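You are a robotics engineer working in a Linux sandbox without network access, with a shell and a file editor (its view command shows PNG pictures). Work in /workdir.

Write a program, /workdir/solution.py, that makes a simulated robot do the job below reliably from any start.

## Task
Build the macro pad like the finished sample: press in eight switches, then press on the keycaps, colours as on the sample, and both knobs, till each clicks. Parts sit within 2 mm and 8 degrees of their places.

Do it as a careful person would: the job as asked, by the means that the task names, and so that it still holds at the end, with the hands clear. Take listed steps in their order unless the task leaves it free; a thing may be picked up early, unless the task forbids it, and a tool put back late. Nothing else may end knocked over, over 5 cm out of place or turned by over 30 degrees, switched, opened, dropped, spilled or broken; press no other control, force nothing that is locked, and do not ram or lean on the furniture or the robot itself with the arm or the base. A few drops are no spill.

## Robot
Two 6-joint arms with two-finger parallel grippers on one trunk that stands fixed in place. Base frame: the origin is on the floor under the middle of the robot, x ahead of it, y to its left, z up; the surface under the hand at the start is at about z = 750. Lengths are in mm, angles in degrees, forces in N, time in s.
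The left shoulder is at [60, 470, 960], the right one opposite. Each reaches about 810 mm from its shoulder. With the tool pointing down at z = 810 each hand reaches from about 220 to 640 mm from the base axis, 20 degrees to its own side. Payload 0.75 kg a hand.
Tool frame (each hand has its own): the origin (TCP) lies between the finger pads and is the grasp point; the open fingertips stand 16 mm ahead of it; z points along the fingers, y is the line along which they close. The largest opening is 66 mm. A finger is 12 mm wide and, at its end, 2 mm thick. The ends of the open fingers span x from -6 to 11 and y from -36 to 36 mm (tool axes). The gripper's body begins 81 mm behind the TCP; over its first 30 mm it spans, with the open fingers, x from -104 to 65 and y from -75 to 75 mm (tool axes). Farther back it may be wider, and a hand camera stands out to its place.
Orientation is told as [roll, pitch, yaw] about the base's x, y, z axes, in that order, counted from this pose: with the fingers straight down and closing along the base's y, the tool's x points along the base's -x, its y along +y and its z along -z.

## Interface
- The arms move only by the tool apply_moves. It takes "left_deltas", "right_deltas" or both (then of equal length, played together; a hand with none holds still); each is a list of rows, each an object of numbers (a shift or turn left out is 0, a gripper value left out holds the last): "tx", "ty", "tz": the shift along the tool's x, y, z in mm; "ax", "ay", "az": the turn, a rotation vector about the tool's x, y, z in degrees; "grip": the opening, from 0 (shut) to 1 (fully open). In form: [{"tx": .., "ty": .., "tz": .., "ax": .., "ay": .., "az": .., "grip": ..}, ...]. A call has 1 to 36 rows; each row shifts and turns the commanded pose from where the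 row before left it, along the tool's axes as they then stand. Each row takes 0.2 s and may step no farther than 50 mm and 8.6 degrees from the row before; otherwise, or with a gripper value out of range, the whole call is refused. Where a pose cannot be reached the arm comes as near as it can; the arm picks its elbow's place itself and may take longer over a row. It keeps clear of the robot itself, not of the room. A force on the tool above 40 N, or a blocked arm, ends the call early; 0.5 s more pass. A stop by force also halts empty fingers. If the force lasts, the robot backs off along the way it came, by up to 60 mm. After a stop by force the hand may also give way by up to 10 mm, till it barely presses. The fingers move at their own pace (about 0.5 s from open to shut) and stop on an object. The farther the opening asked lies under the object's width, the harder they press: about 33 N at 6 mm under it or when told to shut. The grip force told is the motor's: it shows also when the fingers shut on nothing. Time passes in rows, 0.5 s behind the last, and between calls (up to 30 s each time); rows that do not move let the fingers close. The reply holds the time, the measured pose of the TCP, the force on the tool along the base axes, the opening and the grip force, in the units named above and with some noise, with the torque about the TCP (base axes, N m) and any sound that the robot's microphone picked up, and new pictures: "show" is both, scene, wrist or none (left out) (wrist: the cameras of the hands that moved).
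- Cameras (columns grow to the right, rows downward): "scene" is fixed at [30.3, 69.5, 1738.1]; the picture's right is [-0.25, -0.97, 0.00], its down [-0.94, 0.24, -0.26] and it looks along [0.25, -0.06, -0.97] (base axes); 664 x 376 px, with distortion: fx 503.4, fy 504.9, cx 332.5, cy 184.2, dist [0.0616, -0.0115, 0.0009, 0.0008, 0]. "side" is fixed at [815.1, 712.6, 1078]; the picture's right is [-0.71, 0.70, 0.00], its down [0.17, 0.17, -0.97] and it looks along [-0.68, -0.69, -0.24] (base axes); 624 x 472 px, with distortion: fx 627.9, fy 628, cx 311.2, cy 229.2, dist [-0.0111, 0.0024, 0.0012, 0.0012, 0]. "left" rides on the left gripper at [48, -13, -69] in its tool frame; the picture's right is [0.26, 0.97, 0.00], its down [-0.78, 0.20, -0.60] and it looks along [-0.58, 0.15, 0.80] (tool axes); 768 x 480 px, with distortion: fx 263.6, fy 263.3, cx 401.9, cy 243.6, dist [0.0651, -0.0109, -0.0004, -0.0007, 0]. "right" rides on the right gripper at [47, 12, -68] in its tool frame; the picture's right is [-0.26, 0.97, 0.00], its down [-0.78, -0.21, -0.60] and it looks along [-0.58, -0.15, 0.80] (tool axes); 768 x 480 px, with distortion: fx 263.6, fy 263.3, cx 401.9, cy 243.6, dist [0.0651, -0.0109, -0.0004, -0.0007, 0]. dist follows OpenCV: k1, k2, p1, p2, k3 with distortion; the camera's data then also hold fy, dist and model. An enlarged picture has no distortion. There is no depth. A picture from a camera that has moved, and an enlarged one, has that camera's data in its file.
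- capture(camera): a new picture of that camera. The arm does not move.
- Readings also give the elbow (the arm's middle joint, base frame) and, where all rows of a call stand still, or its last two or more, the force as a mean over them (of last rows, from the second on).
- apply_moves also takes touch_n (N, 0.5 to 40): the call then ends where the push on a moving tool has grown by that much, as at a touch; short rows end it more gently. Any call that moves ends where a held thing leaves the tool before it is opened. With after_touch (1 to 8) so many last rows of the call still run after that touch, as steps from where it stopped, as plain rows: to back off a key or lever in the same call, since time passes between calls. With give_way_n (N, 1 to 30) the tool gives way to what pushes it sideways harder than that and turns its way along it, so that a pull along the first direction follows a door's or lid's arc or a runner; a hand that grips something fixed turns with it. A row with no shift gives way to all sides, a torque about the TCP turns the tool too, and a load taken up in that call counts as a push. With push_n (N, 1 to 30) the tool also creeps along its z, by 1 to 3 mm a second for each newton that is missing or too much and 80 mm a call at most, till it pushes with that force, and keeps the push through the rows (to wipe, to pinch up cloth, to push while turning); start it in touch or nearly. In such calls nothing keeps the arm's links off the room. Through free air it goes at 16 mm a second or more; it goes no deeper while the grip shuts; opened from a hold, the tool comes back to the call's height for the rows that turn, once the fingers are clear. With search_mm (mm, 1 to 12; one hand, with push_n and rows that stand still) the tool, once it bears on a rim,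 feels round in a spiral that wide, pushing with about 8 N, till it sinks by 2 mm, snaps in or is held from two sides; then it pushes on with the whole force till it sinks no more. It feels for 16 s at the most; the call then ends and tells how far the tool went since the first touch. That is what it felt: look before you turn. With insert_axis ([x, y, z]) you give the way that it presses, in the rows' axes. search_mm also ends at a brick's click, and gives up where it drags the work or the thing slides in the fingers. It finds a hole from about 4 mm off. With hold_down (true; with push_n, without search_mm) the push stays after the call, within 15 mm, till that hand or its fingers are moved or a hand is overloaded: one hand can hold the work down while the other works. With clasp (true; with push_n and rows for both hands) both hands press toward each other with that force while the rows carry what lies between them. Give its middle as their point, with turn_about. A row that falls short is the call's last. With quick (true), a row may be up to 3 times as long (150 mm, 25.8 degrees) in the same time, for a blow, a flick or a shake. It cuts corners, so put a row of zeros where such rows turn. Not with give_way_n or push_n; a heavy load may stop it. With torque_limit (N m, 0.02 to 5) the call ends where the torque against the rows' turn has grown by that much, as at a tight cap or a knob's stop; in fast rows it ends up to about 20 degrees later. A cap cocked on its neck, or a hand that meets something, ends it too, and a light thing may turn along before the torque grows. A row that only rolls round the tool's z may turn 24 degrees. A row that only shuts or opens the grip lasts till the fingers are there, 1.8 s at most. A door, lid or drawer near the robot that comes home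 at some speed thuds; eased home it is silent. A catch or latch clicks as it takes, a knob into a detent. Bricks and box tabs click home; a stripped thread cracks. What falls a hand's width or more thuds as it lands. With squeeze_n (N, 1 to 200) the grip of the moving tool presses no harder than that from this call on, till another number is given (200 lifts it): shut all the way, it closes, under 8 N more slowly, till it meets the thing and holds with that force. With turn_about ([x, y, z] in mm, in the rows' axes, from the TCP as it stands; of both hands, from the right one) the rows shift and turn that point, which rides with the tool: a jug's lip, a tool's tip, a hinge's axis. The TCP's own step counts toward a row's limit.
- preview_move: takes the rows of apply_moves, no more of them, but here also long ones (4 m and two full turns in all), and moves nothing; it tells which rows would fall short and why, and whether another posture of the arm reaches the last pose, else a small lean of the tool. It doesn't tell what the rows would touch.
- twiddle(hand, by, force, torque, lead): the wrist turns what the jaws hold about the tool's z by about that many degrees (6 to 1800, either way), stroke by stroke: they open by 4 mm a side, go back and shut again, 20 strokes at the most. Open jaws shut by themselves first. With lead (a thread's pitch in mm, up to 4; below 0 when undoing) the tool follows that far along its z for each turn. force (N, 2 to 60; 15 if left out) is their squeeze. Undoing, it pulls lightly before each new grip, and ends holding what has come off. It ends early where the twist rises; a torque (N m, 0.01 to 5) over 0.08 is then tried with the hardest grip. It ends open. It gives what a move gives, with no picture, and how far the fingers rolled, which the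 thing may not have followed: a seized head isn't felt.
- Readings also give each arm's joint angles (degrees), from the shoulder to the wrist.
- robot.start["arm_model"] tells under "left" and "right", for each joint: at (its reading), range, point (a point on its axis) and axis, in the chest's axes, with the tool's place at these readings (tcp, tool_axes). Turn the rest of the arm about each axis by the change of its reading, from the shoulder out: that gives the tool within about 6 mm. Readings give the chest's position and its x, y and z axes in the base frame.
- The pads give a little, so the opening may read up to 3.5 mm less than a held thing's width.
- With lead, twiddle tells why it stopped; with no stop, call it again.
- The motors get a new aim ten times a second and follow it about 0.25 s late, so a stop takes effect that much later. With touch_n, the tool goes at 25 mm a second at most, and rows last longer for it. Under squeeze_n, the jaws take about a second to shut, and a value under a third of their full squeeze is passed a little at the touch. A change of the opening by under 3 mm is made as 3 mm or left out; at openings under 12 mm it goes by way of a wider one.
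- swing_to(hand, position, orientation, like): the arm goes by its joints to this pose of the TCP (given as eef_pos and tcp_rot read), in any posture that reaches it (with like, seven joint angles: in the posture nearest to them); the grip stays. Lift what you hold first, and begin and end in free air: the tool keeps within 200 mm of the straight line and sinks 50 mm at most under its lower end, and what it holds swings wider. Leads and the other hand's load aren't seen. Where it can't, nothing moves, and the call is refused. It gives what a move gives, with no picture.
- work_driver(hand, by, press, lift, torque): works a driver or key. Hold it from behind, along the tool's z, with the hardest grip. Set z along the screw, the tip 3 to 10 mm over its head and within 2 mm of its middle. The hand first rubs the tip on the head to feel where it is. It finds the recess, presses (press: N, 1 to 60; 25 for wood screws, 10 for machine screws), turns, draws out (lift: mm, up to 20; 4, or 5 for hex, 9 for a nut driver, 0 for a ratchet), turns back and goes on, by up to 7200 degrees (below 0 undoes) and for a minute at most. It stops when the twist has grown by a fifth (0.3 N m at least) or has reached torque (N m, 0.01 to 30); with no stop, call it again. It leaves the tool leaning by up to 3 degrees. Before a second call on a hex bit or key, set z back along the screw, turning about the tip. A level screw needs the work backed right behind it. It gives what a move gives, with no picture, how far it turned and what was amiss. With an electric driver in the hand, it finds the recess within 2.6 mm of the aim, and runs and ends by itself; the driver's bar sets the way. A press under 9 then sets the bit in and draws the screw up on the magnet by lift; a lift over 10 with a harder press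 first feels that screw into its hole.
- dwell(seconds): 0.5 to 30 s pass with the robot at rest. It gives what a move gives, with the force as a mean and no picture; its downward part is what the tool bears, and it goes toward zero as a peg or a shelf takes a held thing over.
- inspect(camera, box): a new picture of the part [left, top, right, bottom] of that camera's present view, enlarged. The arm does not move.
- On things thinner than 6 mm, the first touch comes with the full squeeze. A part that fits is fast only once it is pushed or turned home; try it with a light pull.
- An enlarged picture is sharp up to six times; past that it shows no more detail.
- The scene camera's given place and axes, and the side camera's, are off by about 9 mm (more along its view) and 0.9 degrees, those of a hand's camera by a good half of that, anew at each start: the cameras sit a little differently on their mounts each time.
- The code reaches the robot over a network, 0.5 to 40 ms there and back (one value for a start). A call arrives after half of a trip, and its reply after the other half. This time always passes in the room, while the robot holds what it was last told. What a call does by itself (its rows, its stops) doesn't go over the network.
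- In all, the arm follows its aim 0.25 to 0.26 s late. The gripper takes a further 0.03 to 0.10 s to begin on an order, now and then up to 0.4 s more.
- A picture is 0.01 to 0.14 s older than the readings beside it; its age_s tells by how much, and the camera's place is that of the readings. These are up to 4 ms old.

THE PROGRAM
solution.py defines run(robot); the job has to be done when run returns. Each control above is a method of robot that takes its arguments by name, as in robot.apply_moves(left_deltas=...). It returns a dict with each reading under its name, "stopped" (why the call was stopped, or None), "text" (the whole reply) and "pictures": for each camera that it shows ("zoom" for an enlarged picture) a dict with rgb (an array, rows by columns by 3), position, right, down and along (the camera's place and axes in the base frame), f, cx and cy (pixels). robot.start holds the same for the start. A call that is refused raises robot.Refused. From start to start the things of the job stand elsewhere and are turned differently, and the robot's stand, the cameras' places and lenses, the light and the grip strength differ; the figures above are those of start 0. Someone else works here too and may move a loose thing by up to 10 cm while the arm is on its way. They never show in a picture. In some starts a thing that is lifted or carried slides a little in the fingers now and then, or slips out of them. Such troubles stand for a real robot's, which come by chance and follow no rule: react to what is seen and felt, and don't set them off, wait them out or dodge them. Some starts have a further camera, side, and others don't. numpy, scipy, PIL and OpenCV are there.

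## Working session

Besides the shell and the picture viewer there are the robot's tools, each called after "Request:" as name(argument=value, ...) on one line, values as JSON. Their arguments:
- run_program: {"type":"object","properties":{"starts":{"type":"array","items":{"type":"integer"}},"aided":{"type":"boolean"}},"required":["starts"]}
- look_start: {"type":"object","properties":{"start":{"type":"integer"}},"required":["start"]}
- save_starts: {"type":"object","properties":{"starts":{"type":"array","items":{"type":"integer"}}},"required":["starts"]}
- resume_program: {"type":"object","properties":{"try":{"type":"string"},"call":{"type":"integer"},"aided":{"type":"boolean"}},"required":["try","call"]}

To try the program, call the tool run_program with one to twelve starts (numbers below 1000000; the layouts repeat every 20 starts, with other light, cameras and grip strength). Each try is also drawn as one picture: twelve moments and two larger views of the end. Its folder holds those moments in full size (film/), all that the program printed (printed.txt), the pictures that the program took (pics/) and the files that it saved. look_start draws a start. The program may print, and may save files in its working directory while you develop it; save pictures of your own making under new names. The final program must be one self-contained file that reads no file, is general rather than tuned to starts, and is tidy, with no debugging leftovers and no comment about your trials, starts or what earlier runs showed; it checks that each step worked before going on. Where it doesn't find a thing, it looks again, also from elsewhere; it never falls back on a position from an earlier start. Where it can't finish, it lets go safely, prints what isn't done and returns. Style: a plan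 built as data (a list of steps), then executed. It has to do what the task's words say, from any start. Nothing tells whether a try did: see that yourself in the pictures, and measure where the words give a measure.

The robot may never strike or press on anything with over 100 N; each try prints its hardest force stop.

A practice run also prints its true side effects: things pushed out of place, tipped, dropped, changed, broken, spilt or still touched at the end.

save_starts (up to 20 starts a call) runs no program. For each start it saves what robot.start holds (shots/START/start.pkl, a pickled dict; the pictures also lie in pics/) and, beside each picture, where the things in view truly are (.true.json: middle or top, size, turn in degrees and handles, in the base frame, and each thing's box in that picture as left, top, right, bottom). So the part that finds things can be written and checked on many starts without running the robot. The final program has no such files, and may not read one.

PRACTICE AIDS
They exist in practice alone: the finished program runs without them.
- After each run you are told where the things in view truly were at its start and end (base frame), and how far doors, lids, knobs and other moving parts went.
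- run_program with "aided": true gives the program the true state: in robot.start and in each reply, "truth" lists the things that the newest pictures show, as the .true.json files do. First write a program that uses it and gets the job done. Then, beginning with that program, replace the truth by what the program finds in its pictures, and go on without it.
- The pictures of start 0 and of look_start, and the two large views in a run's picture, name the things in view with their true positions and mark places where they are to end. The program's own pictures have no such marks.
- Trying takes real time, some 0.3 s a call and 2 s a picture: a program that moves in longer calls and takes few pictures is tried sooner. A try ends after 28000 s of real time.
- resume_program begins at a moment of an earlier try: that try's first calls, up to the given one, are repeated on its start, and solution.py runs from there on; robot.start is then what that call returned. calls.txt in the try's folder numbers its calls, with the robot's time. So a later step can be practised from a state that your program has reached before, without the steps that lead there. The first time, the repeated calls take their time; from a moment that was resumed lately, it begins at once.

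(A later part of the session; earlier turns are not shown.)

```bash
cd /workdir; wc -l src/*; cat src/80_job.py
```

```text
  109 src/10_base.py
  175 src/20_shapes.py
  172 src/30_fit.py
  189 src/35_find.py
  205 src/40_chain.py
  291 src/50_arm.py
  115 src/60_grasp.py
  335 src/70_bench.py
  393 src/80_job.py
 1984 total


# ---------------------------------------------------------------- doing the job

HANDOVER = 7.0  # the strain that it is worth to spare a part the way by the other hand
TOO_AWKWARD = 60.0
MIDDLE = np.array([330.0, 0.0, DESK])  # where both hands reach
NUDGES = [(0, 0), (0, 0), (0.9, 0), (-0.9, 0), (0, 0.8), (0, -0.8)]  # of the aim, for each try at a seat
PRESSES = (3, 6, 9, 12, 16, 20, 25, 30)


@dataclass
class Load:
    """A part in a hand."""
    arm: Arm
    part: Part
    pose: np.ndarray  # in the tool's frame
    origin: np.ndarray  # the tool's pose when it took the part

    def blockers(self):
        return [(self.part.shape, self.arm.tool @ self.pose)]

    @property
    def foot(self):
        """The middle of the part's underside, in the tool's frame."""
        return self.pose[:3, 3]

    @property
    def held(self):
        width = HANDLING[self.part.shape].width
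        return width - 5 < self.arm.opening < width + 2


class Job:
    def __init__(self, robot):
        self.bench = Bench(robot)
        self.load = None
        self.heard = 0  # the clicks that came before the last part was brought to its seat
        self.silent = []  # the seats whose parts sit flush without having clicked

    # ------------------------------------------------ the steps of the plan

    def calibrate(self):
        self.bench.calibrate()

    def read_sample(self):
        self.bench.colours = self.bench.read_colours(SAMPLE)

    def find_parts(self):
        self.bench.search(ALL_SEATS)

    def mount(self, seat):
        """Bring a part to the seat and press it till it clicks."""
        if seat not in self.bench.filled:
            self.pick(*self.fetch(seat))
            self.insert(seat)
        if not self.clicked:
            self.press(seat)

    def compare(self):
        """See that the pad looks like the sample."""
        unlike = np.linalg.norm(self.bench.read_colours(CASE) - self.bench.colours, axis=1) > SAME_COLOUR
        if unlike.any():
            raise Trouble(f"caps {(np.flatnonzero(unlike) + 1).tolist()} don't look like the sample's")

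    def withdraw(self):
        for arm in self.bench.arms:
            arm.park()

    def recover(self):
        """After trouble: lift the hands clear, and put back what is held."""
        for arm in self.bench.arms:
            arm.rise()
        load = self.load
        if load and load.held:
            self.set_down(load.origin)
        elif load:
            here, back = load.arm.tool[:3, 3], gap(load.arm.tool, load.origin)[:3]
            self.bench.lose(load.part, here + min(0.5 * norm(back), 60) * unit(back))
            self.load = None

    # ------------------------------------------------ getting a part into the hand

    def fetch(self, seat):
        """Choose a part and a route to the seat. First clear the pads, and set a part upright or hand it over."""
        bench, shape = self.bench, seat.shape
        for _ in range(8):
            bench.search([seat])
            parts = [part for part in bench.loose if bench.suits(part, seat)]
            if not parts:
                raise Lost(f"no part was found for {seat}")
            strays = [part for part in bench.loose if bench.floor(part.centre) > DESK and part.setbacks < 4]
            parts = strays or [part for part in parts if part.setbacks < 3] or parts
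            ready = [part for part in parts if is_plumb(part.pose) and bench.suits(part, seat)]
            if not ready:
                self.tip_over(min(parts, key=lambda part: part.setbacks))
                continue
            around = [(SAMPLE, bench.pads[SAMPLE]), *bench.mounted()]
            ends = ways(bench.arms, shape, seat.turns(bench.pads[CASE]), NARROW, around)
            offers = []
            for part in ready:
                starts = ways(bench.arms, shape, all_sides(shape, part.pose), WIDE, bench.obstacles(part))
                direct = best_route(starts, ends, 2)
                detour = easiest(starts) + 2 * easiest(ends) + HANDOVER * 3 ** part.handovers
                offers.append((min(direct.strain, detour) + 5 * part.setbacks, part, direct, detour, starts))
            total, part, direct, detour, starts = min(offers, key=lambda offer: offer[0])
            part.setbacks += 1
            if not np.isfinite(total):
                raise Unreachable(f"no hand can bring a part to {seat}")
            if direct.strain <= detour:
                return part, direct
            self.hand_over(part, starts, ends)
        raise Trouble(f"no part could be made ready for {seat}")

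    def hand_over(self, part, starts, ends):
        """Stand a part where it can be taken with the grasp that its seat calls for."""
        bench, shape = self.bench, part.shape
        arm = bench.use(min(starts, key=lambda key: starts[key][0])[0])
        offers = []
        for worry, spot in bench.free_spots(arm, MIDDLE, bench.arms):
            for yaw in [0] if shape is KNOB else [0, 30, 60]:
                there = ways(bench.arms, shape, all_sides(shape, flat_pose(spot, yaw)), WIDE, bench.obstacles(part))
                route = best_route(starts, there)
                offers.append((worry + route.strain + best_route(there, ends, 2).strain, route))
        total, route = min(offers, key=lambda offer: offer[0], default=(np.inf, None))
        part.handovers += 1
        if not np.isfinite(total):
            raise Unreachable(f"there is no place to hand a {shape.name} over")
        self.pick(part, route)
        self.set_down(route.end @ hold(shape, route.lean))
        part.setbacks = 0

    def tip_over(self, part):
        """Move a part to a bare place. One that has fallen is turned a quarter on the way, by the hand's lean."""
        bench, shape = self.bench, part.shape
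        opening, obstacles, offers = HANDLING[shape].width + WIDE, bench.obstacles(part), []
        for arm, start, (lean, then) in itertools.product(bench.arms, all_sides(shape, part.pose), TIPPING_LEANS):
            after = hold(shape, then) @ inv(start @ hold(shape, lean)) @ part.pose
            if lean == then or after[2, 2] > part.pose[2, 2] + 0.3 and not stands(part.pose):
                effort = strain(arm, start @ hold(shape, lean), opening, obstacles) + 40 * (lean == then)
                effort += 60 * abs(part.pose[:3, 2] @ start[:3, 1])  # jaws that close across its tilt hold it badly
                offers.append((effort, Route(effort, arm, lean, start, None), then))
        offers = sorted((offer for offer in offers if np.isfinite(offer[0])), key=lambda offer: offer[0])
        part.setbacks += 1
        if not offers:
            raise Unreachable(f"no hand can take the stray {shape.name}")
        _, route, then = offers[min(part.setbacks, len(offers)) - 1]
        near = np.clip(part.centre, MIDDLE - [0, 150, 0], MIDDLE + [60, 350, 0])
        ends = [(worry, flat_pose(spot + 3 * UP, yaw) @ hold(shape, then)) for worry, spot
                in bench.free_spots(bench.use(route.arm), near, [route.arm]) for yaw in range(0, 360, 30)]
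        total, end = min(((worry + strain(route.arm, T, opening, obstacles), T) for worry, T in ends),
                         key=lambda offer: offer[0], default=(np.inf, None))
        if not np.isfinite(total):
            raise Unreachable(f"there is no place to tip a {shape.name} over")
        self.pick(part, route)
        self.set_down(end)
        part.setbacks = 0

    def confirm(self, arm, part):
        """See from close by that the part is still there, and that it is what it seemed."""
        shape, before = part.shape, part.pose
        guesses = [before, *tilted(shape, before, 18, 6)]
        if shape is KNOB:
            guesses.append(before @ pose(2 * shape.centre, rot([180, 0, 0])))
        view, fit = self.bench.see(arm, shape, guesses, reach=7, depths=(-3, 0, 3) if shape is KNOB else (0,))
        other_cap = shape is CAP and (lettering(view, fit.pose) > 0.06 or norm(hue(view, fit.pose) - part.colour) > 0.7)
        if margin(shape, fit) < -0.08 or other_cap:
            self.bench.lose(part, part.centre)
            raise Lost(f"the {shape.name} isn't where it was seen")
        part.pose = settled(shape, fit.pose)
        if angle(before[:3, 2], fit.pose[:3, 2]) > 40 or is_plumb(before) != is_plumb(fit.pose):
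            raise Trouble(f"the {shape.name} lies another way than it seemed")

    def grasp_pose(self, part, route):
        """The tool's pose for taking a part, with the fingertips clear of what it stands on."""
        T = grasp_frame(part.shape, part.pose, yaw_of(route.start)) @ hold(part.shape, route.lean)
        lowest = apply(T, finger_points(HANDLING[part.shape].width + WIDE))[:, 2].min()
        return shifted(T, max(0.0, self.bench.floor(part.centre) + 1.5 - lowest) * UP)

    def pick(self, part, route):
        arm, shape = self.bench.use(route.arm), part.shape
        arm.travel(arm.posture(shifted(self.grasp_pose(part, route), 30 * UP)), HIGH, grip=HANDLING[shape].width + WIDE)
        self.confirm(arm, part)
        arm.go(shifted(self.grasp_pose(part, route), 12 * UP), fine=True)
        for attempt in range(5):
            _, fit = self.bench.see(arm, shape, [part.pose])
            if margin(shape, fit) < -0.2:
                raise Lost(f"the {shape.name} isn't seen between the fingers")
            part.pose = settled(shape, fit.pose)
            grasp = self.grasp_pose(part, route)
            miss = gap(arm.tool, grasp)
            if attempt == 4 or norm(miss[:2]) < 2.0 and abs(miss[2]) < 0.9 + 0.2 * attempt:
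                break
            arm.go(*[shifted(grasp, 8 * UP)] * (attempt > 0), grasp, fine=True)
        if self.bench.floor(part.centre) > DESK:  # there it may be stuck, and not give way to the first finger
            arm.set_grip(0, squeeze_n=8)
        arm.set_grip(0, squeeze_n=SQUEEZE)
        squared = grasp_frame(shape, part.pose, yaw_of(route.start))
        held = inv(arm.tool) @ (squared if is_plumb(part.pose) else part.pose)
        load = Load(arm, part, shifted(held, [0, -apply(held, shape.centre)[1], 0]), arm.tool)
        if not load.held:
            arm.set_grip(HANDLING[shape].width + WIDE)
            raise Trouble(f"the fingers didn't close on the {shape.name}'s sides")
        self.load, part.setbacks = load, 1
        self.bench.loose.remove(part)

    def see_load(self):
        """Measure how the part sits in the fingers."""
        load, shape = self.load, self.load.part.shape
        middle = load.arm.tool @ load.pose @ pose(shape.centre)
        for turns, reach in (((0,), 2.0), ((0, -15, 15, -30, 30), 6.0)):
            guesses = [middle @ pose(0, rot([0, turn, 0])) @ pose(-shape.centre) for turn in turns]
            _, fit = self.bench.see(load.arm, shape, guesses, reach=reach, depths=(0,) if reach < 3 else (-3, 0, 3))
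            if fit.score > SURE[shape] - 0.08:
                break
        if fit.score < SURE[shape] - 0.2 or not load.held:
            raise Lost(f"the {shape.name} isn't seen in the fingers")
        load.pose = inv(load.arm.tool) @ fit.pose

    def let_go(self):
        """Take the weight off the part, open the fingers a little, and rise."""
        arm = self.load.arm
        arm.send([arm.aim_for(arm.q, 0)])
        opening, self.load = arm.opening, None
        arm.set_grip(opening + NARROW)
        arm.go(shifted(arm.tool, 10 * UP), shifted(arm.tool, 30 * UP), pace=15)

    def set_down(self, T):
        """Lower the tool through the pose T until its part touches down, and let the part go."""
        load, arm, part = self.load, self.load.arm, self.load.part
        points = np.vstack([apply(load.pose, part.shape.corners), finger_points(arm.opening)])
        lowest = points[apply(T, points)[:, 2].argmin()]
        floor = self.bench.floor(apply(T, lowest))
        T = shifted(T, (floor - apply(T, lowest)[2]) * UP)
        arm.travel(arm.posture(shifted(T, 25 * UP)), LOW)
        arm.go(shifted(T, 8 * UP), fine=True)
        arm.lower(lowest, floor - 1, 2, 4)
        self.bench.leave(part, arm.tool @ load.pose, is_plumb(arm.tool @ load.pose))
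        self.let_go()

    # ------------------------------------------------ getting it home

    @property
    def clicked(self):
        return self.bench.clicks > self.heard

    def seat_goal(self, seat):
        """The turn of the seat that suits the way the part is held."""
        load = self.load
        now = load.arm.tool @ load.pose
        options = [(strain(load.arm, P @ inv(load.pose), load.arm.opening, []) + angle(P[:3, 0], now[:3, 0]) / 40, P)
                   for P in seat.turns(self.bench.pads[CASE])]
        effort, goal = min(options, key=lambda way: way[0])
        if effort > TOO_AWKWARD:
            raise Unreachable(f"{seat} can't be reached with the part held like this")
        return goal

    def insert(self, seat):
        """Lower the held part into its seat, and let it go only once it has gone in."""
        load, arm, rim = self.load, self.load.arm, HANDLING[seat.shape].rim
        hovering, self.heard = False, self.bench.clicks
        for nudge in NUDGES:
            if not hovering:
                arm.travel(arm.posture(shifted(self.seat_goal(seat), (rim + 30) * UP) @ inv(load.pose)), LOW)
            self.see_load()
            hovering = self.bench.see_case(arm, load.blockers)
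            if hovering:
                goal = self.seat_goal(seat) @ pose([*nudge, 0])
                try:
                    self.descend(arm, goal @ inv(load.pose), load.foot, rim - 0.5, 0.55)
                except Blocked:
                    self.bench.leads.append(goal[:3, 3])
                    raise
                if self.push_in(goal):
                    self.bench.filled[seat] = load.part
                    self.let_go()
                    return
                arm.go(shifted(arm.tool, 12 * UP), pace=15)
        raise Trouble(f"the part doesn't go into {seat}")

    @staticmethod
    def descend(arm, T, point, height, slack):
        """Hover just over the tool's pose T, so that on lowering its point passes that high over where it is at T."""
        spot = apply(T, point) + height * UP
        drop = arm.drop(point)
        arm.go(shifted(T, height * UP - 3.5 * drop), fine=True)
        arm.line_up(point, spot, 3.5, slack * np.array([1, 1, 1.1, 1.25, 1.5, 1.75, 2]))

    def push_in(self, goal):
        """Lower the held part toward its place and lean on it; returns whether it has found its way in."""
        load, arm, handling = self.load, self.load.arm, HANDLING[self.load.part.shape]

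        def height():
            return apply(arm.tool, load.foot)[2] - goal[2, 3]

        with contextlib.suppress(Trouble):
            arm.lower(load.foot, goal[2, 3] + handling.rim - 2.5, 0, 3)
            arm.lower(load.foot, goal[2, 3] + height() - 1.5, 3)
            if load.part.shape is KNOB and height() < handling.entered:
                arm.go(shifted(goal, UP) @ inv(load.pose), pace=3)
            for force in handling.pushes:
                if self.clicked or force > 9 and height() > handling.entered:
                    break
                arm.lower(load.foot, np.inf, force)
        if not (self.clicked or load.held):
            raise Lost(f"the {load.part.shape.name} has left the fingers")
        aside = abs(apply(inv(goal) @ arm.tool, load.foot)[:2]).max()
        return self.clicked or height() < handling.entered - 1.5 * (aside > 1.3)

    def pressing_way(self, seat, turn):
        """The arm, the tool's turn and its tip for pressing a part; if it does, as the hand is now but for a turn."""
        bench = self.bench
        top = apply(seat.pose(bench.pads[CASE]), seat.shape.height * UP)
        around, offers = [(SAMPLE, bench.pads[SAMPLE]), *bench.mounted(seat)], []
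        for arm, lean, yaw in itertools.product(bench.arms, LEANS, range(-180, 180, 30)):
            R, tip = tool_turn(yaw_of(arm.tool) + 180 + turn + yaw, lean), fingertip(lean)
            effort = strain(arm, pose(top - R @ tip, R), 0, around) + abs(lean) / 20
            offers.append((effort + abs(yaw) / 60 + 3 * arm.parked, arm, R, tip))
        return min(offers, key=lambda offer: offer[0])[1:]

    def press(self, seat):
        """Press a part that rests in its seat home with the shut fingertips."""
        bench, shape = self.bench, seat.shape
        for turn, highest in ((0, 3.8), (0, 3.0), (90, 2.2), (-90, 2.2)):
            arm, R, tip = self.pressing_way(seat, turn)
            above = pose(apply(seat.pose(bench.pads[CASE]), (shape.height + 22) * UP) - R @ tip, R)
            offset = gap(bench.use(arm).tool, above)
            if norm(offset[:3]) > 15 or norm(offset[3:]) > 10:
                arm.travel(arm.posture(above), LOW, grip=HANDLING[shape].width + NARROW)
            if not bench.see_case(arm):
                raise Lost("the case has been moved")
            self.check_seated(arm, seat, highest)
            top = apply(seat.pose(bench.pads[CASE]), shape.height * UP)
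            arm.go(pose(top + 16 * UP - R @ tip, R), grip=0, squeeze_n=10)
            self.descend(arm, pose(top - R @ tip, R), tip, 3.5, 1.0)
            with contextlib.suppress(Trouble):
                arm.lower(tip, top[2] + 1, 0, 3)
                for force in itertools.takewhile(lambda _: not self.clicked, PRESSES):
                    arm.lower(tip, np.inf, force)
            arm.go(shifted(arm.tool, 30 * UP), pace=15)
            if self.clicked:
                return
            arm.set_grip(HANDLING[shape].width + NARROW)
        self.silent.append(seat)

    def check_seated(self, arm, seat, highest):
        """A part that doesn't rest squarely in its seat counts as a loose one again."""
        bench, shape = self.bench, seat.shape
        rest = seat.pose(bench.pads[CASE])
        beside = [(other, T) for other, T in bench.mounted() if norm(gap(T, rest)[:2]) > 1]
        guesses = [shifted(rest, 1.5 * UP), shifted(rest, 5 * UP), *tilted(shape, shifted(rest, 3 * UP), 20, 8)]
        _, fit = bench.see(arm, shape, guesses, beside, 4)
        off = apply(inv(rest), fit.pose[:3, 3])
        if fit.score < SURE[shape] - 0.1 or norm(off[:2]) > 2 or off[2] > highest or angle(fit.pose[:3, 2], UP) > 14:
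            bench.leave(bench.filled.pop(seat), fit.pose, margin(shape, fit) > 0.05)
            raise Trouble(f"the part doesn't sit in {seat}")


@dataclass
class Step:
    title: str
    action: object  # a method of Job
    arguments: tuple = ()
    tries: int = 3


PLAN = [Step("calibrate the hands", Job.calibrate),
        Step("read the sample's colours", Job.read_sample),
        Step("find the parts", Job.find_parts),
        *[Step(f"press home {seat}", Job.mount, (seat,), 10) for seat in ALL_SEATS],
        Step("compare the pad with the sample", Job.compare)]
ENDING = [Step("put down what is held", Job.recover), Step("take the hands away", Job.withdraw)]


def carry_out(job, step):
    """Try a step until it works; returns whether it did."""
    for attempt in range(step.tries):
        try:
            if attempt:
                job.recover()
            step.action(job, *step.arguments)
            return True
        except (Trouble, np.linalg.LinAlgError) as trouble:
            print(f"{step.title}: {trouble}")
    return False


def run(robot):
    job = Job(robot)
    left = list(itertools.dropwhile(lambda step: carry_out(job, step), PLAN))
    left += [step for step in ENDING if not carry_out(job, step)]
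    undone = [f"hear {seat} click" for seat in job.silent] + [step.title for step in left]
    print("Not done: " + "; ".join(undone) if undone else "The macro pad is built.")
```

```bash
cd /workdir; cat src/70_bench.py
```

```text
# ---------------------------------------------------------------- knowing what lies where

# Views that teach an arm its errors: of the far pad (0) or the near one (1), from a distance, with turn and leans.
CALIBRATION_VIEWS = [(0, 240, 0, 0, 0), (1, 200, -50, 0, 8), (1, 210, -10, 12, -8), (1, 185, 35, -10, 0),
                     (1, 190, 90, 0, 8)]
SURVEY = [(x, y) for row, y in enumerate((-270, 0, 270, 540)) for x in (625, 455, 285)[::(-1) ** row]]
SURVEY_ROUNDS = [((0, 0), 330, 15), ((-45, -130), 300, -20), ((85, 70), 300, 50)]  # shift, distance, turn
LEAD_VIEWS = [(0, 200, 15), (0, 300, -25), (60, 300, 50), (-60, 300, 15)]  # shift along x, distance, turn
SAME_COLOUR = 0.5
ALL_SEATS = [Seat(shape, index) for shape in (SWITCH, CAP, KNOB) for index in range(len(SEATS[shape]))]


@dataclass(eq=False)
class Part:
    shape: Shape
    pose: np.ndarray
    colour: np.ndarray
    margin: float
    handovers: int = 0
    setbacks: int = 0

    @property
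    def centre(self):
        return apply(self.pose, self.shape.centre)


def laid_flat(T):
    return flat_pose([*T[:2, 3], DESK + PLATE_HEIGHT], yaw_of(T))


def beyond_pad(pad, point):
    """How far a point lies outside a pad's outline, seen from above."""
    return (abs(apply(inv(pad), point)[..., :2]) - CASE_HALF).max(-1)


class Bench:
    """What is known about the things on the desk, and the ways to look for them."""

    def __init__(self, robot):
        self.arms = [Arm(robot, "left"), Arm(robot, "right")]
        self.pads = {}  # the poses of the case and of the sample
        self.colours = []  # of the sample's caps
        self.loose = []  # the parts that lie about
        self.filled = {}  # the part in each seat
        self.leads = []  # places where a part has got lost
        self.lost = []  # the parts that were given up, where they were last known to be
        self.doubts = []  # places where something like a part was seen
        self.ground = []  # places where things have stood, and so the desk is

    @property
    def clicks(self):
        return sum(arm.clicks for arm in self.arms)

    @property
    def vacant(self):
        return [seat for seat in ALL_SEATS if seat not in self.filled]

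    def mounted(self, but=None):
        return [(seat.shape, seat.pose(self.pads[CASE])) for seat in self.filled if seat != but]

    def obstacles(self, but=None):
        pads = [(PLATE, self.pads[CASE]), (SAMPLE, self.pads[SAMPLE])]
        return pads + self.mounted() + [(part.shape, part.pose) for part in self.loose if part is not but]

    def floor(self, point):
        """The height that something at this place stands on."""
        return DESK + PLATE_HEIGHT * any(beyond_pad(pad, point) < 0 for pad in self.pads.values())

    def use(self, arm):
        """Get the other arm out of the way."""
        for other in self.arms:
            if other is not arm:
                other.park()
        return arm

    def nearest_arm(self, point):
        """The arm that looks at a place best; the one at work if there is little to choose between them."""
        return self.use(min(self.arms, key=lambda arm: norm(point - arm.chain.shoulder) + 50 * arm.parked))

    def overlook(self, arm, point, distance, turn=15, **options):
        """Bring the camera over a place, with the picture's long side across the desk but for a turn."""
        yaw = -arm.chain.heading(point) - turn * arm.outward
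        arm.travel(arm.viewpoint(point, distance, yaw, -8), HIGH, **options)

    # ------------------------------------------------ the two pads

    def spot_pads(self, arm, centre, shapes, blockers):
        """The view, the shape and the fit of each pad that is seen from above a place."""
        self.overlook(arm, centre, 330)
        found = []
        for guess in pad_guesses(arm.look(), centre):
            view = arm.look_at(CASE, guess, 1.5)
            try:
                fits = {shape: fit_pad(view, shape, [guess, guess @ flat_pose(0, 180)], blockers()) for shape in shapes}
            except Lost:
                continue
            shape = max(fits, key=lambda key: fits[key].score)
            if fits[shape].score > 0.48 and fits[shape].visible > 0.85:
                found.append((view, shape, fits[shape]))
        return sorted(found, key=lambda sighting: -sighting[2].score)

    def find_pads(self, arm):
        marks = {}
        for x, y in ((420, 60), (420, -150), (420, 260), (300, 0), (560, 0)):
            centre = np.array([x, y * arm.outward, DESK])
            for view, shape, fit in self.spot_pads(arm, centre, (CASE, SAMPLE), lambda: arm.fingers):
                if shape not in marks and all(beyond_pad(m.pose, fit.pose[:3, 3]) > 0 for m in marks.values()):
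                    marks[shape] = Mark(laid_flat(fit.pose))
                    arm.chain.learn(arm.q, view, shape, fit, marks[shape])
                if len(marks) == 2:
                    return marks
        raise Lost("the case and the sample weren't both found")

    def calibrate_arm(self, arm):
        """Learn the errors of an arm's readings from the pads and from its own fingers; returns the pads' marks."""
        self.use(arm).chain.forget()
        marks = self.find_pads(arm)
        order = sorted(marks, key=lambda shape: -norm(marks[shape].pose[:3, 3] - arm.chain.shoulder))
        for which, distance, turn, lean, aside in CALIBRATION_VIEWS:
            shape, mark = order[which], marks[order[which]]
            try:
                q = arm.viewpoint(mark.pose[:3, 3], distance, turn * arm.outward, lean, aside)
            except Unreachable:
                continue
            arm.travel(q, HIGH, grip=20)
            view = arm.look_at(shape, mark.pose, 1.25)
            fit = fit_pad(view, shape, [mark.pose], arm.fingers)
            if fit.score > 0.4:
                arm.chain.learn(arm.q, view, shape, fit, mark)
        (fingers, tool), = arm.fingers
        view, info = arm.look(FINGERS_BOX), information(6, 0.4)
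        fit = locate(view, fingers, tool, info, reach=9, tries=4)
        fit = refine(view, fingers, fit.pose, fit.pose, info)
        arm.chain.learn(arm.q, view, fingers, fit, None)
        if fit.score < 0.45 or len(arm.chain.sightings) < 7 or arm.chain.misfit > 8:
            raise Trouble(f"the {arm.side} hand's pictures don't agree with each other")
        return marks

    def calibrate(self):
        """Both arms in turn; then both take on the frame that lies halfway between their own."""
        left, right = (self.calibrate_arm(arm) for arm in self.arms)
        middle = between(left[SAMPLE].pose, right[SAMPLE].pose, 0.5)
        for arm, marks in zip(self.arms, (left, right)):
            arm.chain.reframe(middle @ inv(marks[SAMPLE].pose))
        if norm(gap(left[CASE].pose, right[CASE].pose)[:3]) > 5:
            raise Trouble("the two hands see the pads at different places")
        self.pads = {CASE: left[CASE].pose, SAMPLE: middle}
        self.ground = [point for pad in self.pads.values() for point in apply(pad, ring(CASE_HALF, 0, 0, steps=1))]

    def find_pad_again(self, arm, shape, held=lambda: []):
        """Look for a pad that isn't where it was."""
        other = self.pads[SAMPLE if shape is CASE else CASE]
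        for shift in ((0, 0), (-90, 90), (90, 90), (0, -110)):
            centre = self.pads[shape][:3, 3] + [*shift, 0]
            model = furnished(self.filled) if shape is CASE else SAMPLE
            for _, _, fit in self.spot_pads(arm, centre, [model], lambda: arm.fingers + held()):
                if beyond_pad(other, fit.pose[:3, 3]) > 0:
                    self.pads[shape] = laid_flat(fit.pose)
                    return
        raise Lost(f"the {shape.name} wasn't found again")

    def see_case(self, arm, held=lambda: []):
        """Measure the case from where the hand is. If it has been moved, find it and return False."""
        view = arm.look_at(CASE, self.pads[CASE], 1.2)
        blockers = arm.fingers + held() + self.mounted()
        for reach in (4, 12):
            fit = locate(view, CASE, self.pads[CASE], information([4, 4, 1.5], [0.7, 0.7, 3]), blockers, reach, 4)
            fit = unslipped(view, CASE, fit, blockers)
            if fit.score > 0.38:
                arm.chain.learn(arm.q, view, CASE, fit, Mark(laid_flat(fit.pose)))
                self.pads[CASE] = arm.chain.camera(arm.q) @ inv(view.camera) @ fit.pose
                return True
        self.find_pad_again(arm, CASE, held)
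        return False

    def read_colours(self, pad):
        """The hues of the caps on the sample, or on the finished case."""
        arm, seen = self.nearest_arm(self.pads[pad][:3, 3]), []
        for turn, lean in ((40, 0), (0, 10), (-40, -8), (70, 8), (-70, 0), (20, -16), (0, 0)):
            arm.travel(arm.viewpoint(self.pads[pad][:3, 3], 200, turn * arm.outward, lean), HIGH, grip=FULL_OPENING)
            view = arm.look_at(SAMPLE, self.pads[pad], 1.25)
            fit = fit_pad(view, SAMPLE, [self.pads[pad]], arm.fingers)
            if fit.score < 0.42:
                self.find_pad_again(arm, pad)
                continue
            seen.append([hue_if_seen(view, fit.pose @ seat, arm.fingers) for seat in SEATS[CAP]])
            if np.isfinite(seen).sum(0).min() >= 3:
                return np.nanmedian(seen, axis=0)
        raise Lost(f"the caps on the {pad.name} weren't all seen")

    # ------------------------------------------------ the loose parts

    def suits(self, part, seat):
        if part.shape is not seat.shape:
            return False
        return seat.shape is not CAP or norm(part.colour - self.colours[seat.index]) < SAME_COLOUR

    def lacking(self, seats):
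        """The seats that no trusty loose part is known for."""
        spare, without = [part for part in self.loose if part.setbacks < 3], []
        for seat in seats:
            part = next((part for part in spare if self.suits(part, seat)), None)
            if part:
                spare.remove(part)
            else:
                without.append(seat)
        return without

    def fixtures(self):
        """The shape and the middle of each part that is in place on either pad."""
        fixed = self.mounted() + [(seat.shape, seat.pose(self.pads[SAMPLE])) for seat in ALL_SEATS]
        return [(shape, apply(T, shape.centre)) for shape, T in fixed]

    def is_known(self, part):
        """Whether what was taken for a new part is an old one, or an empty socket."""
        sockets = [seat.pose(self.pads[CASE])[:2, 3] for seat in self.vacant if seat.shape is SWITCH]
        return (any(norm(part.centre - other.centre) < 11 for other in self.loose)
                or any(norm(part.centre - at) < (11 if shape is part.shape else 5) for shape, at in self.fixtures())
                or part.pose[2, 2] < -0.9 and any(norm(part.centre[:2] - at) < 4 for at in sockets))

    def examine(self, arm, point, astray):
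        """Take a closer look at a spot, and add what is there to the loose parts if it is one."""
        view = arm.look(arm.box_around(point + box_corners((-25, 25), (-25, 25), (0,))))
        floor = self.floor(point)
        try:
            shape, fit = max((identify(view, point, level, arm.fingers, astray)
                              for level in [floor] + [floor + 10] * (floor > DESK)), key=lambda item: margin(*item))
        except Lost:
            return
        part = Part(shape, settled(shape, fit.pose), hue(view, fit.pose), margin(shape, fit))
        if self.is_known(part) or shape is CAP and lettering(view, fit.pose) > 0.045:
            return
        if part.margin > 0:
            part.setbacks = max([old.setbacks for old in self.lost if norm(old.centre - part.centre) < 10], default=0)
            self.loose.append(part)
            self.ground.append(part.centre)
        elif part.margin > -0.2 and floor == DESK and all(norm(part.centre - at) > 12 for _, at in self.doubts):
            self.doubts.append((part.margin, part.centre))

    def spots_on_pads(self, view, centre, half):
        """Spots on the pads where no cap or knob is known to be."""
        tops = np.array([at[:2] for shape, at in self.fixtures() if shape is not SWITCH])
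        return [point for point, _ in spots(view, centre, half, DESK + PLATE_HEIGHT + 9)
                if self.floor(point) > DESK and np.linalg.norm(tops - point[:2], axis=1).min() > 8]

    def scan(self, centre, distance, turn, thorough):
        """Examine what is new around a place; if thorough, look also for fallen parts and on the pads."""
        centre = np.r_[centre[:2], DESK + 10]
        arm = self.nearest_arm(centre)
        try:
            self.overlook(arm, centre, distance, turn, grip=FULL_OPENING)
        except Unreachable:
            return
        half = np.array([0.38, 0.56]) * distance
        view = arm.look(arm.box_around(centre + 0.85 * box_corners(*zip(-half, half), (0,))))
        points = [point for point, merit in spots(view, centre, half) if merit > (0.09 if thorough else 0.12)
                  and all(beyond_pad(pad, point) > 3 for pad in self.pads.values())]
        for group in (points, self.spots_on_pads(view, centre, half) if thorough else []):
            for point in [p for p in group if all(norm((p - part.centre)[:2]) > 13 for part in self.loose)][:10]:
                astray = {seat.shape for seat in self.lacking(self.vacant)}
                if astray:
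                    self.examine(arm, point, astray if thorough else ())

    def places_to_search(self):
        for count, (shift, distance, turn) in enumerate(SURVEY_ROUNDS):
            yield from ((np.add(place, shift), distance, turn, count > 0) for place in SURVEY)
            doubts, self.doubts = sorted(self.doubts, key=lambda doubt: -doubt[0]), []
            yield from ((place, 180, -turn, True) for _, place in doubts[:6])

    def search(self, seats):
        """Look where parts have got lost, then all over the desk until there is a part for each of the seats."""
        while self.leads:
            lead = self.leads.pop()
            for shift, distance, turn in LEAD_VIEWS:
                if self.lacking(self.vacant):
                    self.scan(lead + [shift, 0, 0], distance, turn, True)
        for place in self.places_to_search():
            if not self.lacking(seats):
                return
            self.scan(*place)
        for part in self.loose:
            part.setbacks %= 3

    def see(self, arm, shape, guesses, blockers=(), reach=3.0, depths=(0,)):
        """Measure a part close to the hand. It keeps the first guess's tilt unless the picture speaks against that."""
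        view, blockers = arm.look_at(shape, guesses[0], 2.2), arm.fingers + list(blockers)
        free = fit_part(view, shape, guesses, blockers, reach, depths)
        kept = fit_part(view, shape, guesses[:1], blockers, reach, (-2, 0, 2), slack=(2, 0.3))
        fit = kept if kept.score > free.score - 0.02 else free
        fit.pose = shifted(fit.pose, HANDLING[shape].shrink * (apply(fit.pose, shape.centre) - view.eye))
        return view, fit

    def lose(self, part, place):
        """Forget where a part is, and note where to look for it."""
        if part in self.loose:
            self.loose.remove(part)
        self.lost.append(part)
        self.leads.append(np.array(place))

    def leave(self, part, T, sure):
        """Count a part among the loose ones again; if it isn't sure to be at the pose T, it is looked for there."""
        part.pose = settled(part.shape, T)
        if sure:
            self.loose.append(part)
        else:
            self.lose(part, part.centre)

    def free_spots(self, arm, near, users):
        """Bare places on the desk around a point that suit the arms that are to use them, the best first."""
        centre = np.r_[near[:2], DESK]
        self.overlook(arm, centre, 300)
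        view = arm.look(arm.box_around(centre + box_corners((-110, 110), (-150, 150), (0,))))
        top = Map(view, centre, (130, 160), 1.0)

        def away(point):
            return np.linalg.norm((top.points - point)[..., :2], axis=-1)

        outline = ConvexHull(np.array(self.ground)[:, :2]).equations
        outside = (top.points[..., :2] @ outline[:, :2].T + outline[:, 2]).max(-1)
        room = np.min([beyond_pad(pad, top.points) - 12 for pad in self.pads.values()]
                      + [away(part.centre) - 8 for part in self.loose], axis=0)
        far = np.max([away(user.chain.shoulder) for user in users], axis=0)
        worries = [(roughness(top, 17) / 0.045) ** 2, (outside + 5) / 5, (40 - room) / 12, (far - 530) / 40,
                   (STAND_FRONT + 80 - top.points[..., 0]) / 25]
        worry = (np.maximum(worries, 0) ** 2).sum(0)
        cells = top.peaks((1 / (1 + worry)).astype(np.float32), 0.02, 14)
        return [(worry[cell], top.points[cell]) for cell in cells[:5]]


def furnished(seats):
    """The case with the parts in these seats, which hide some of its edges."""
    return Shape("case", CASE.solids + [Solid(apply(seat.pose(pose()), seat.shape.corners * 1.05)) for seat in seats],
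                 CASE.creases)
```

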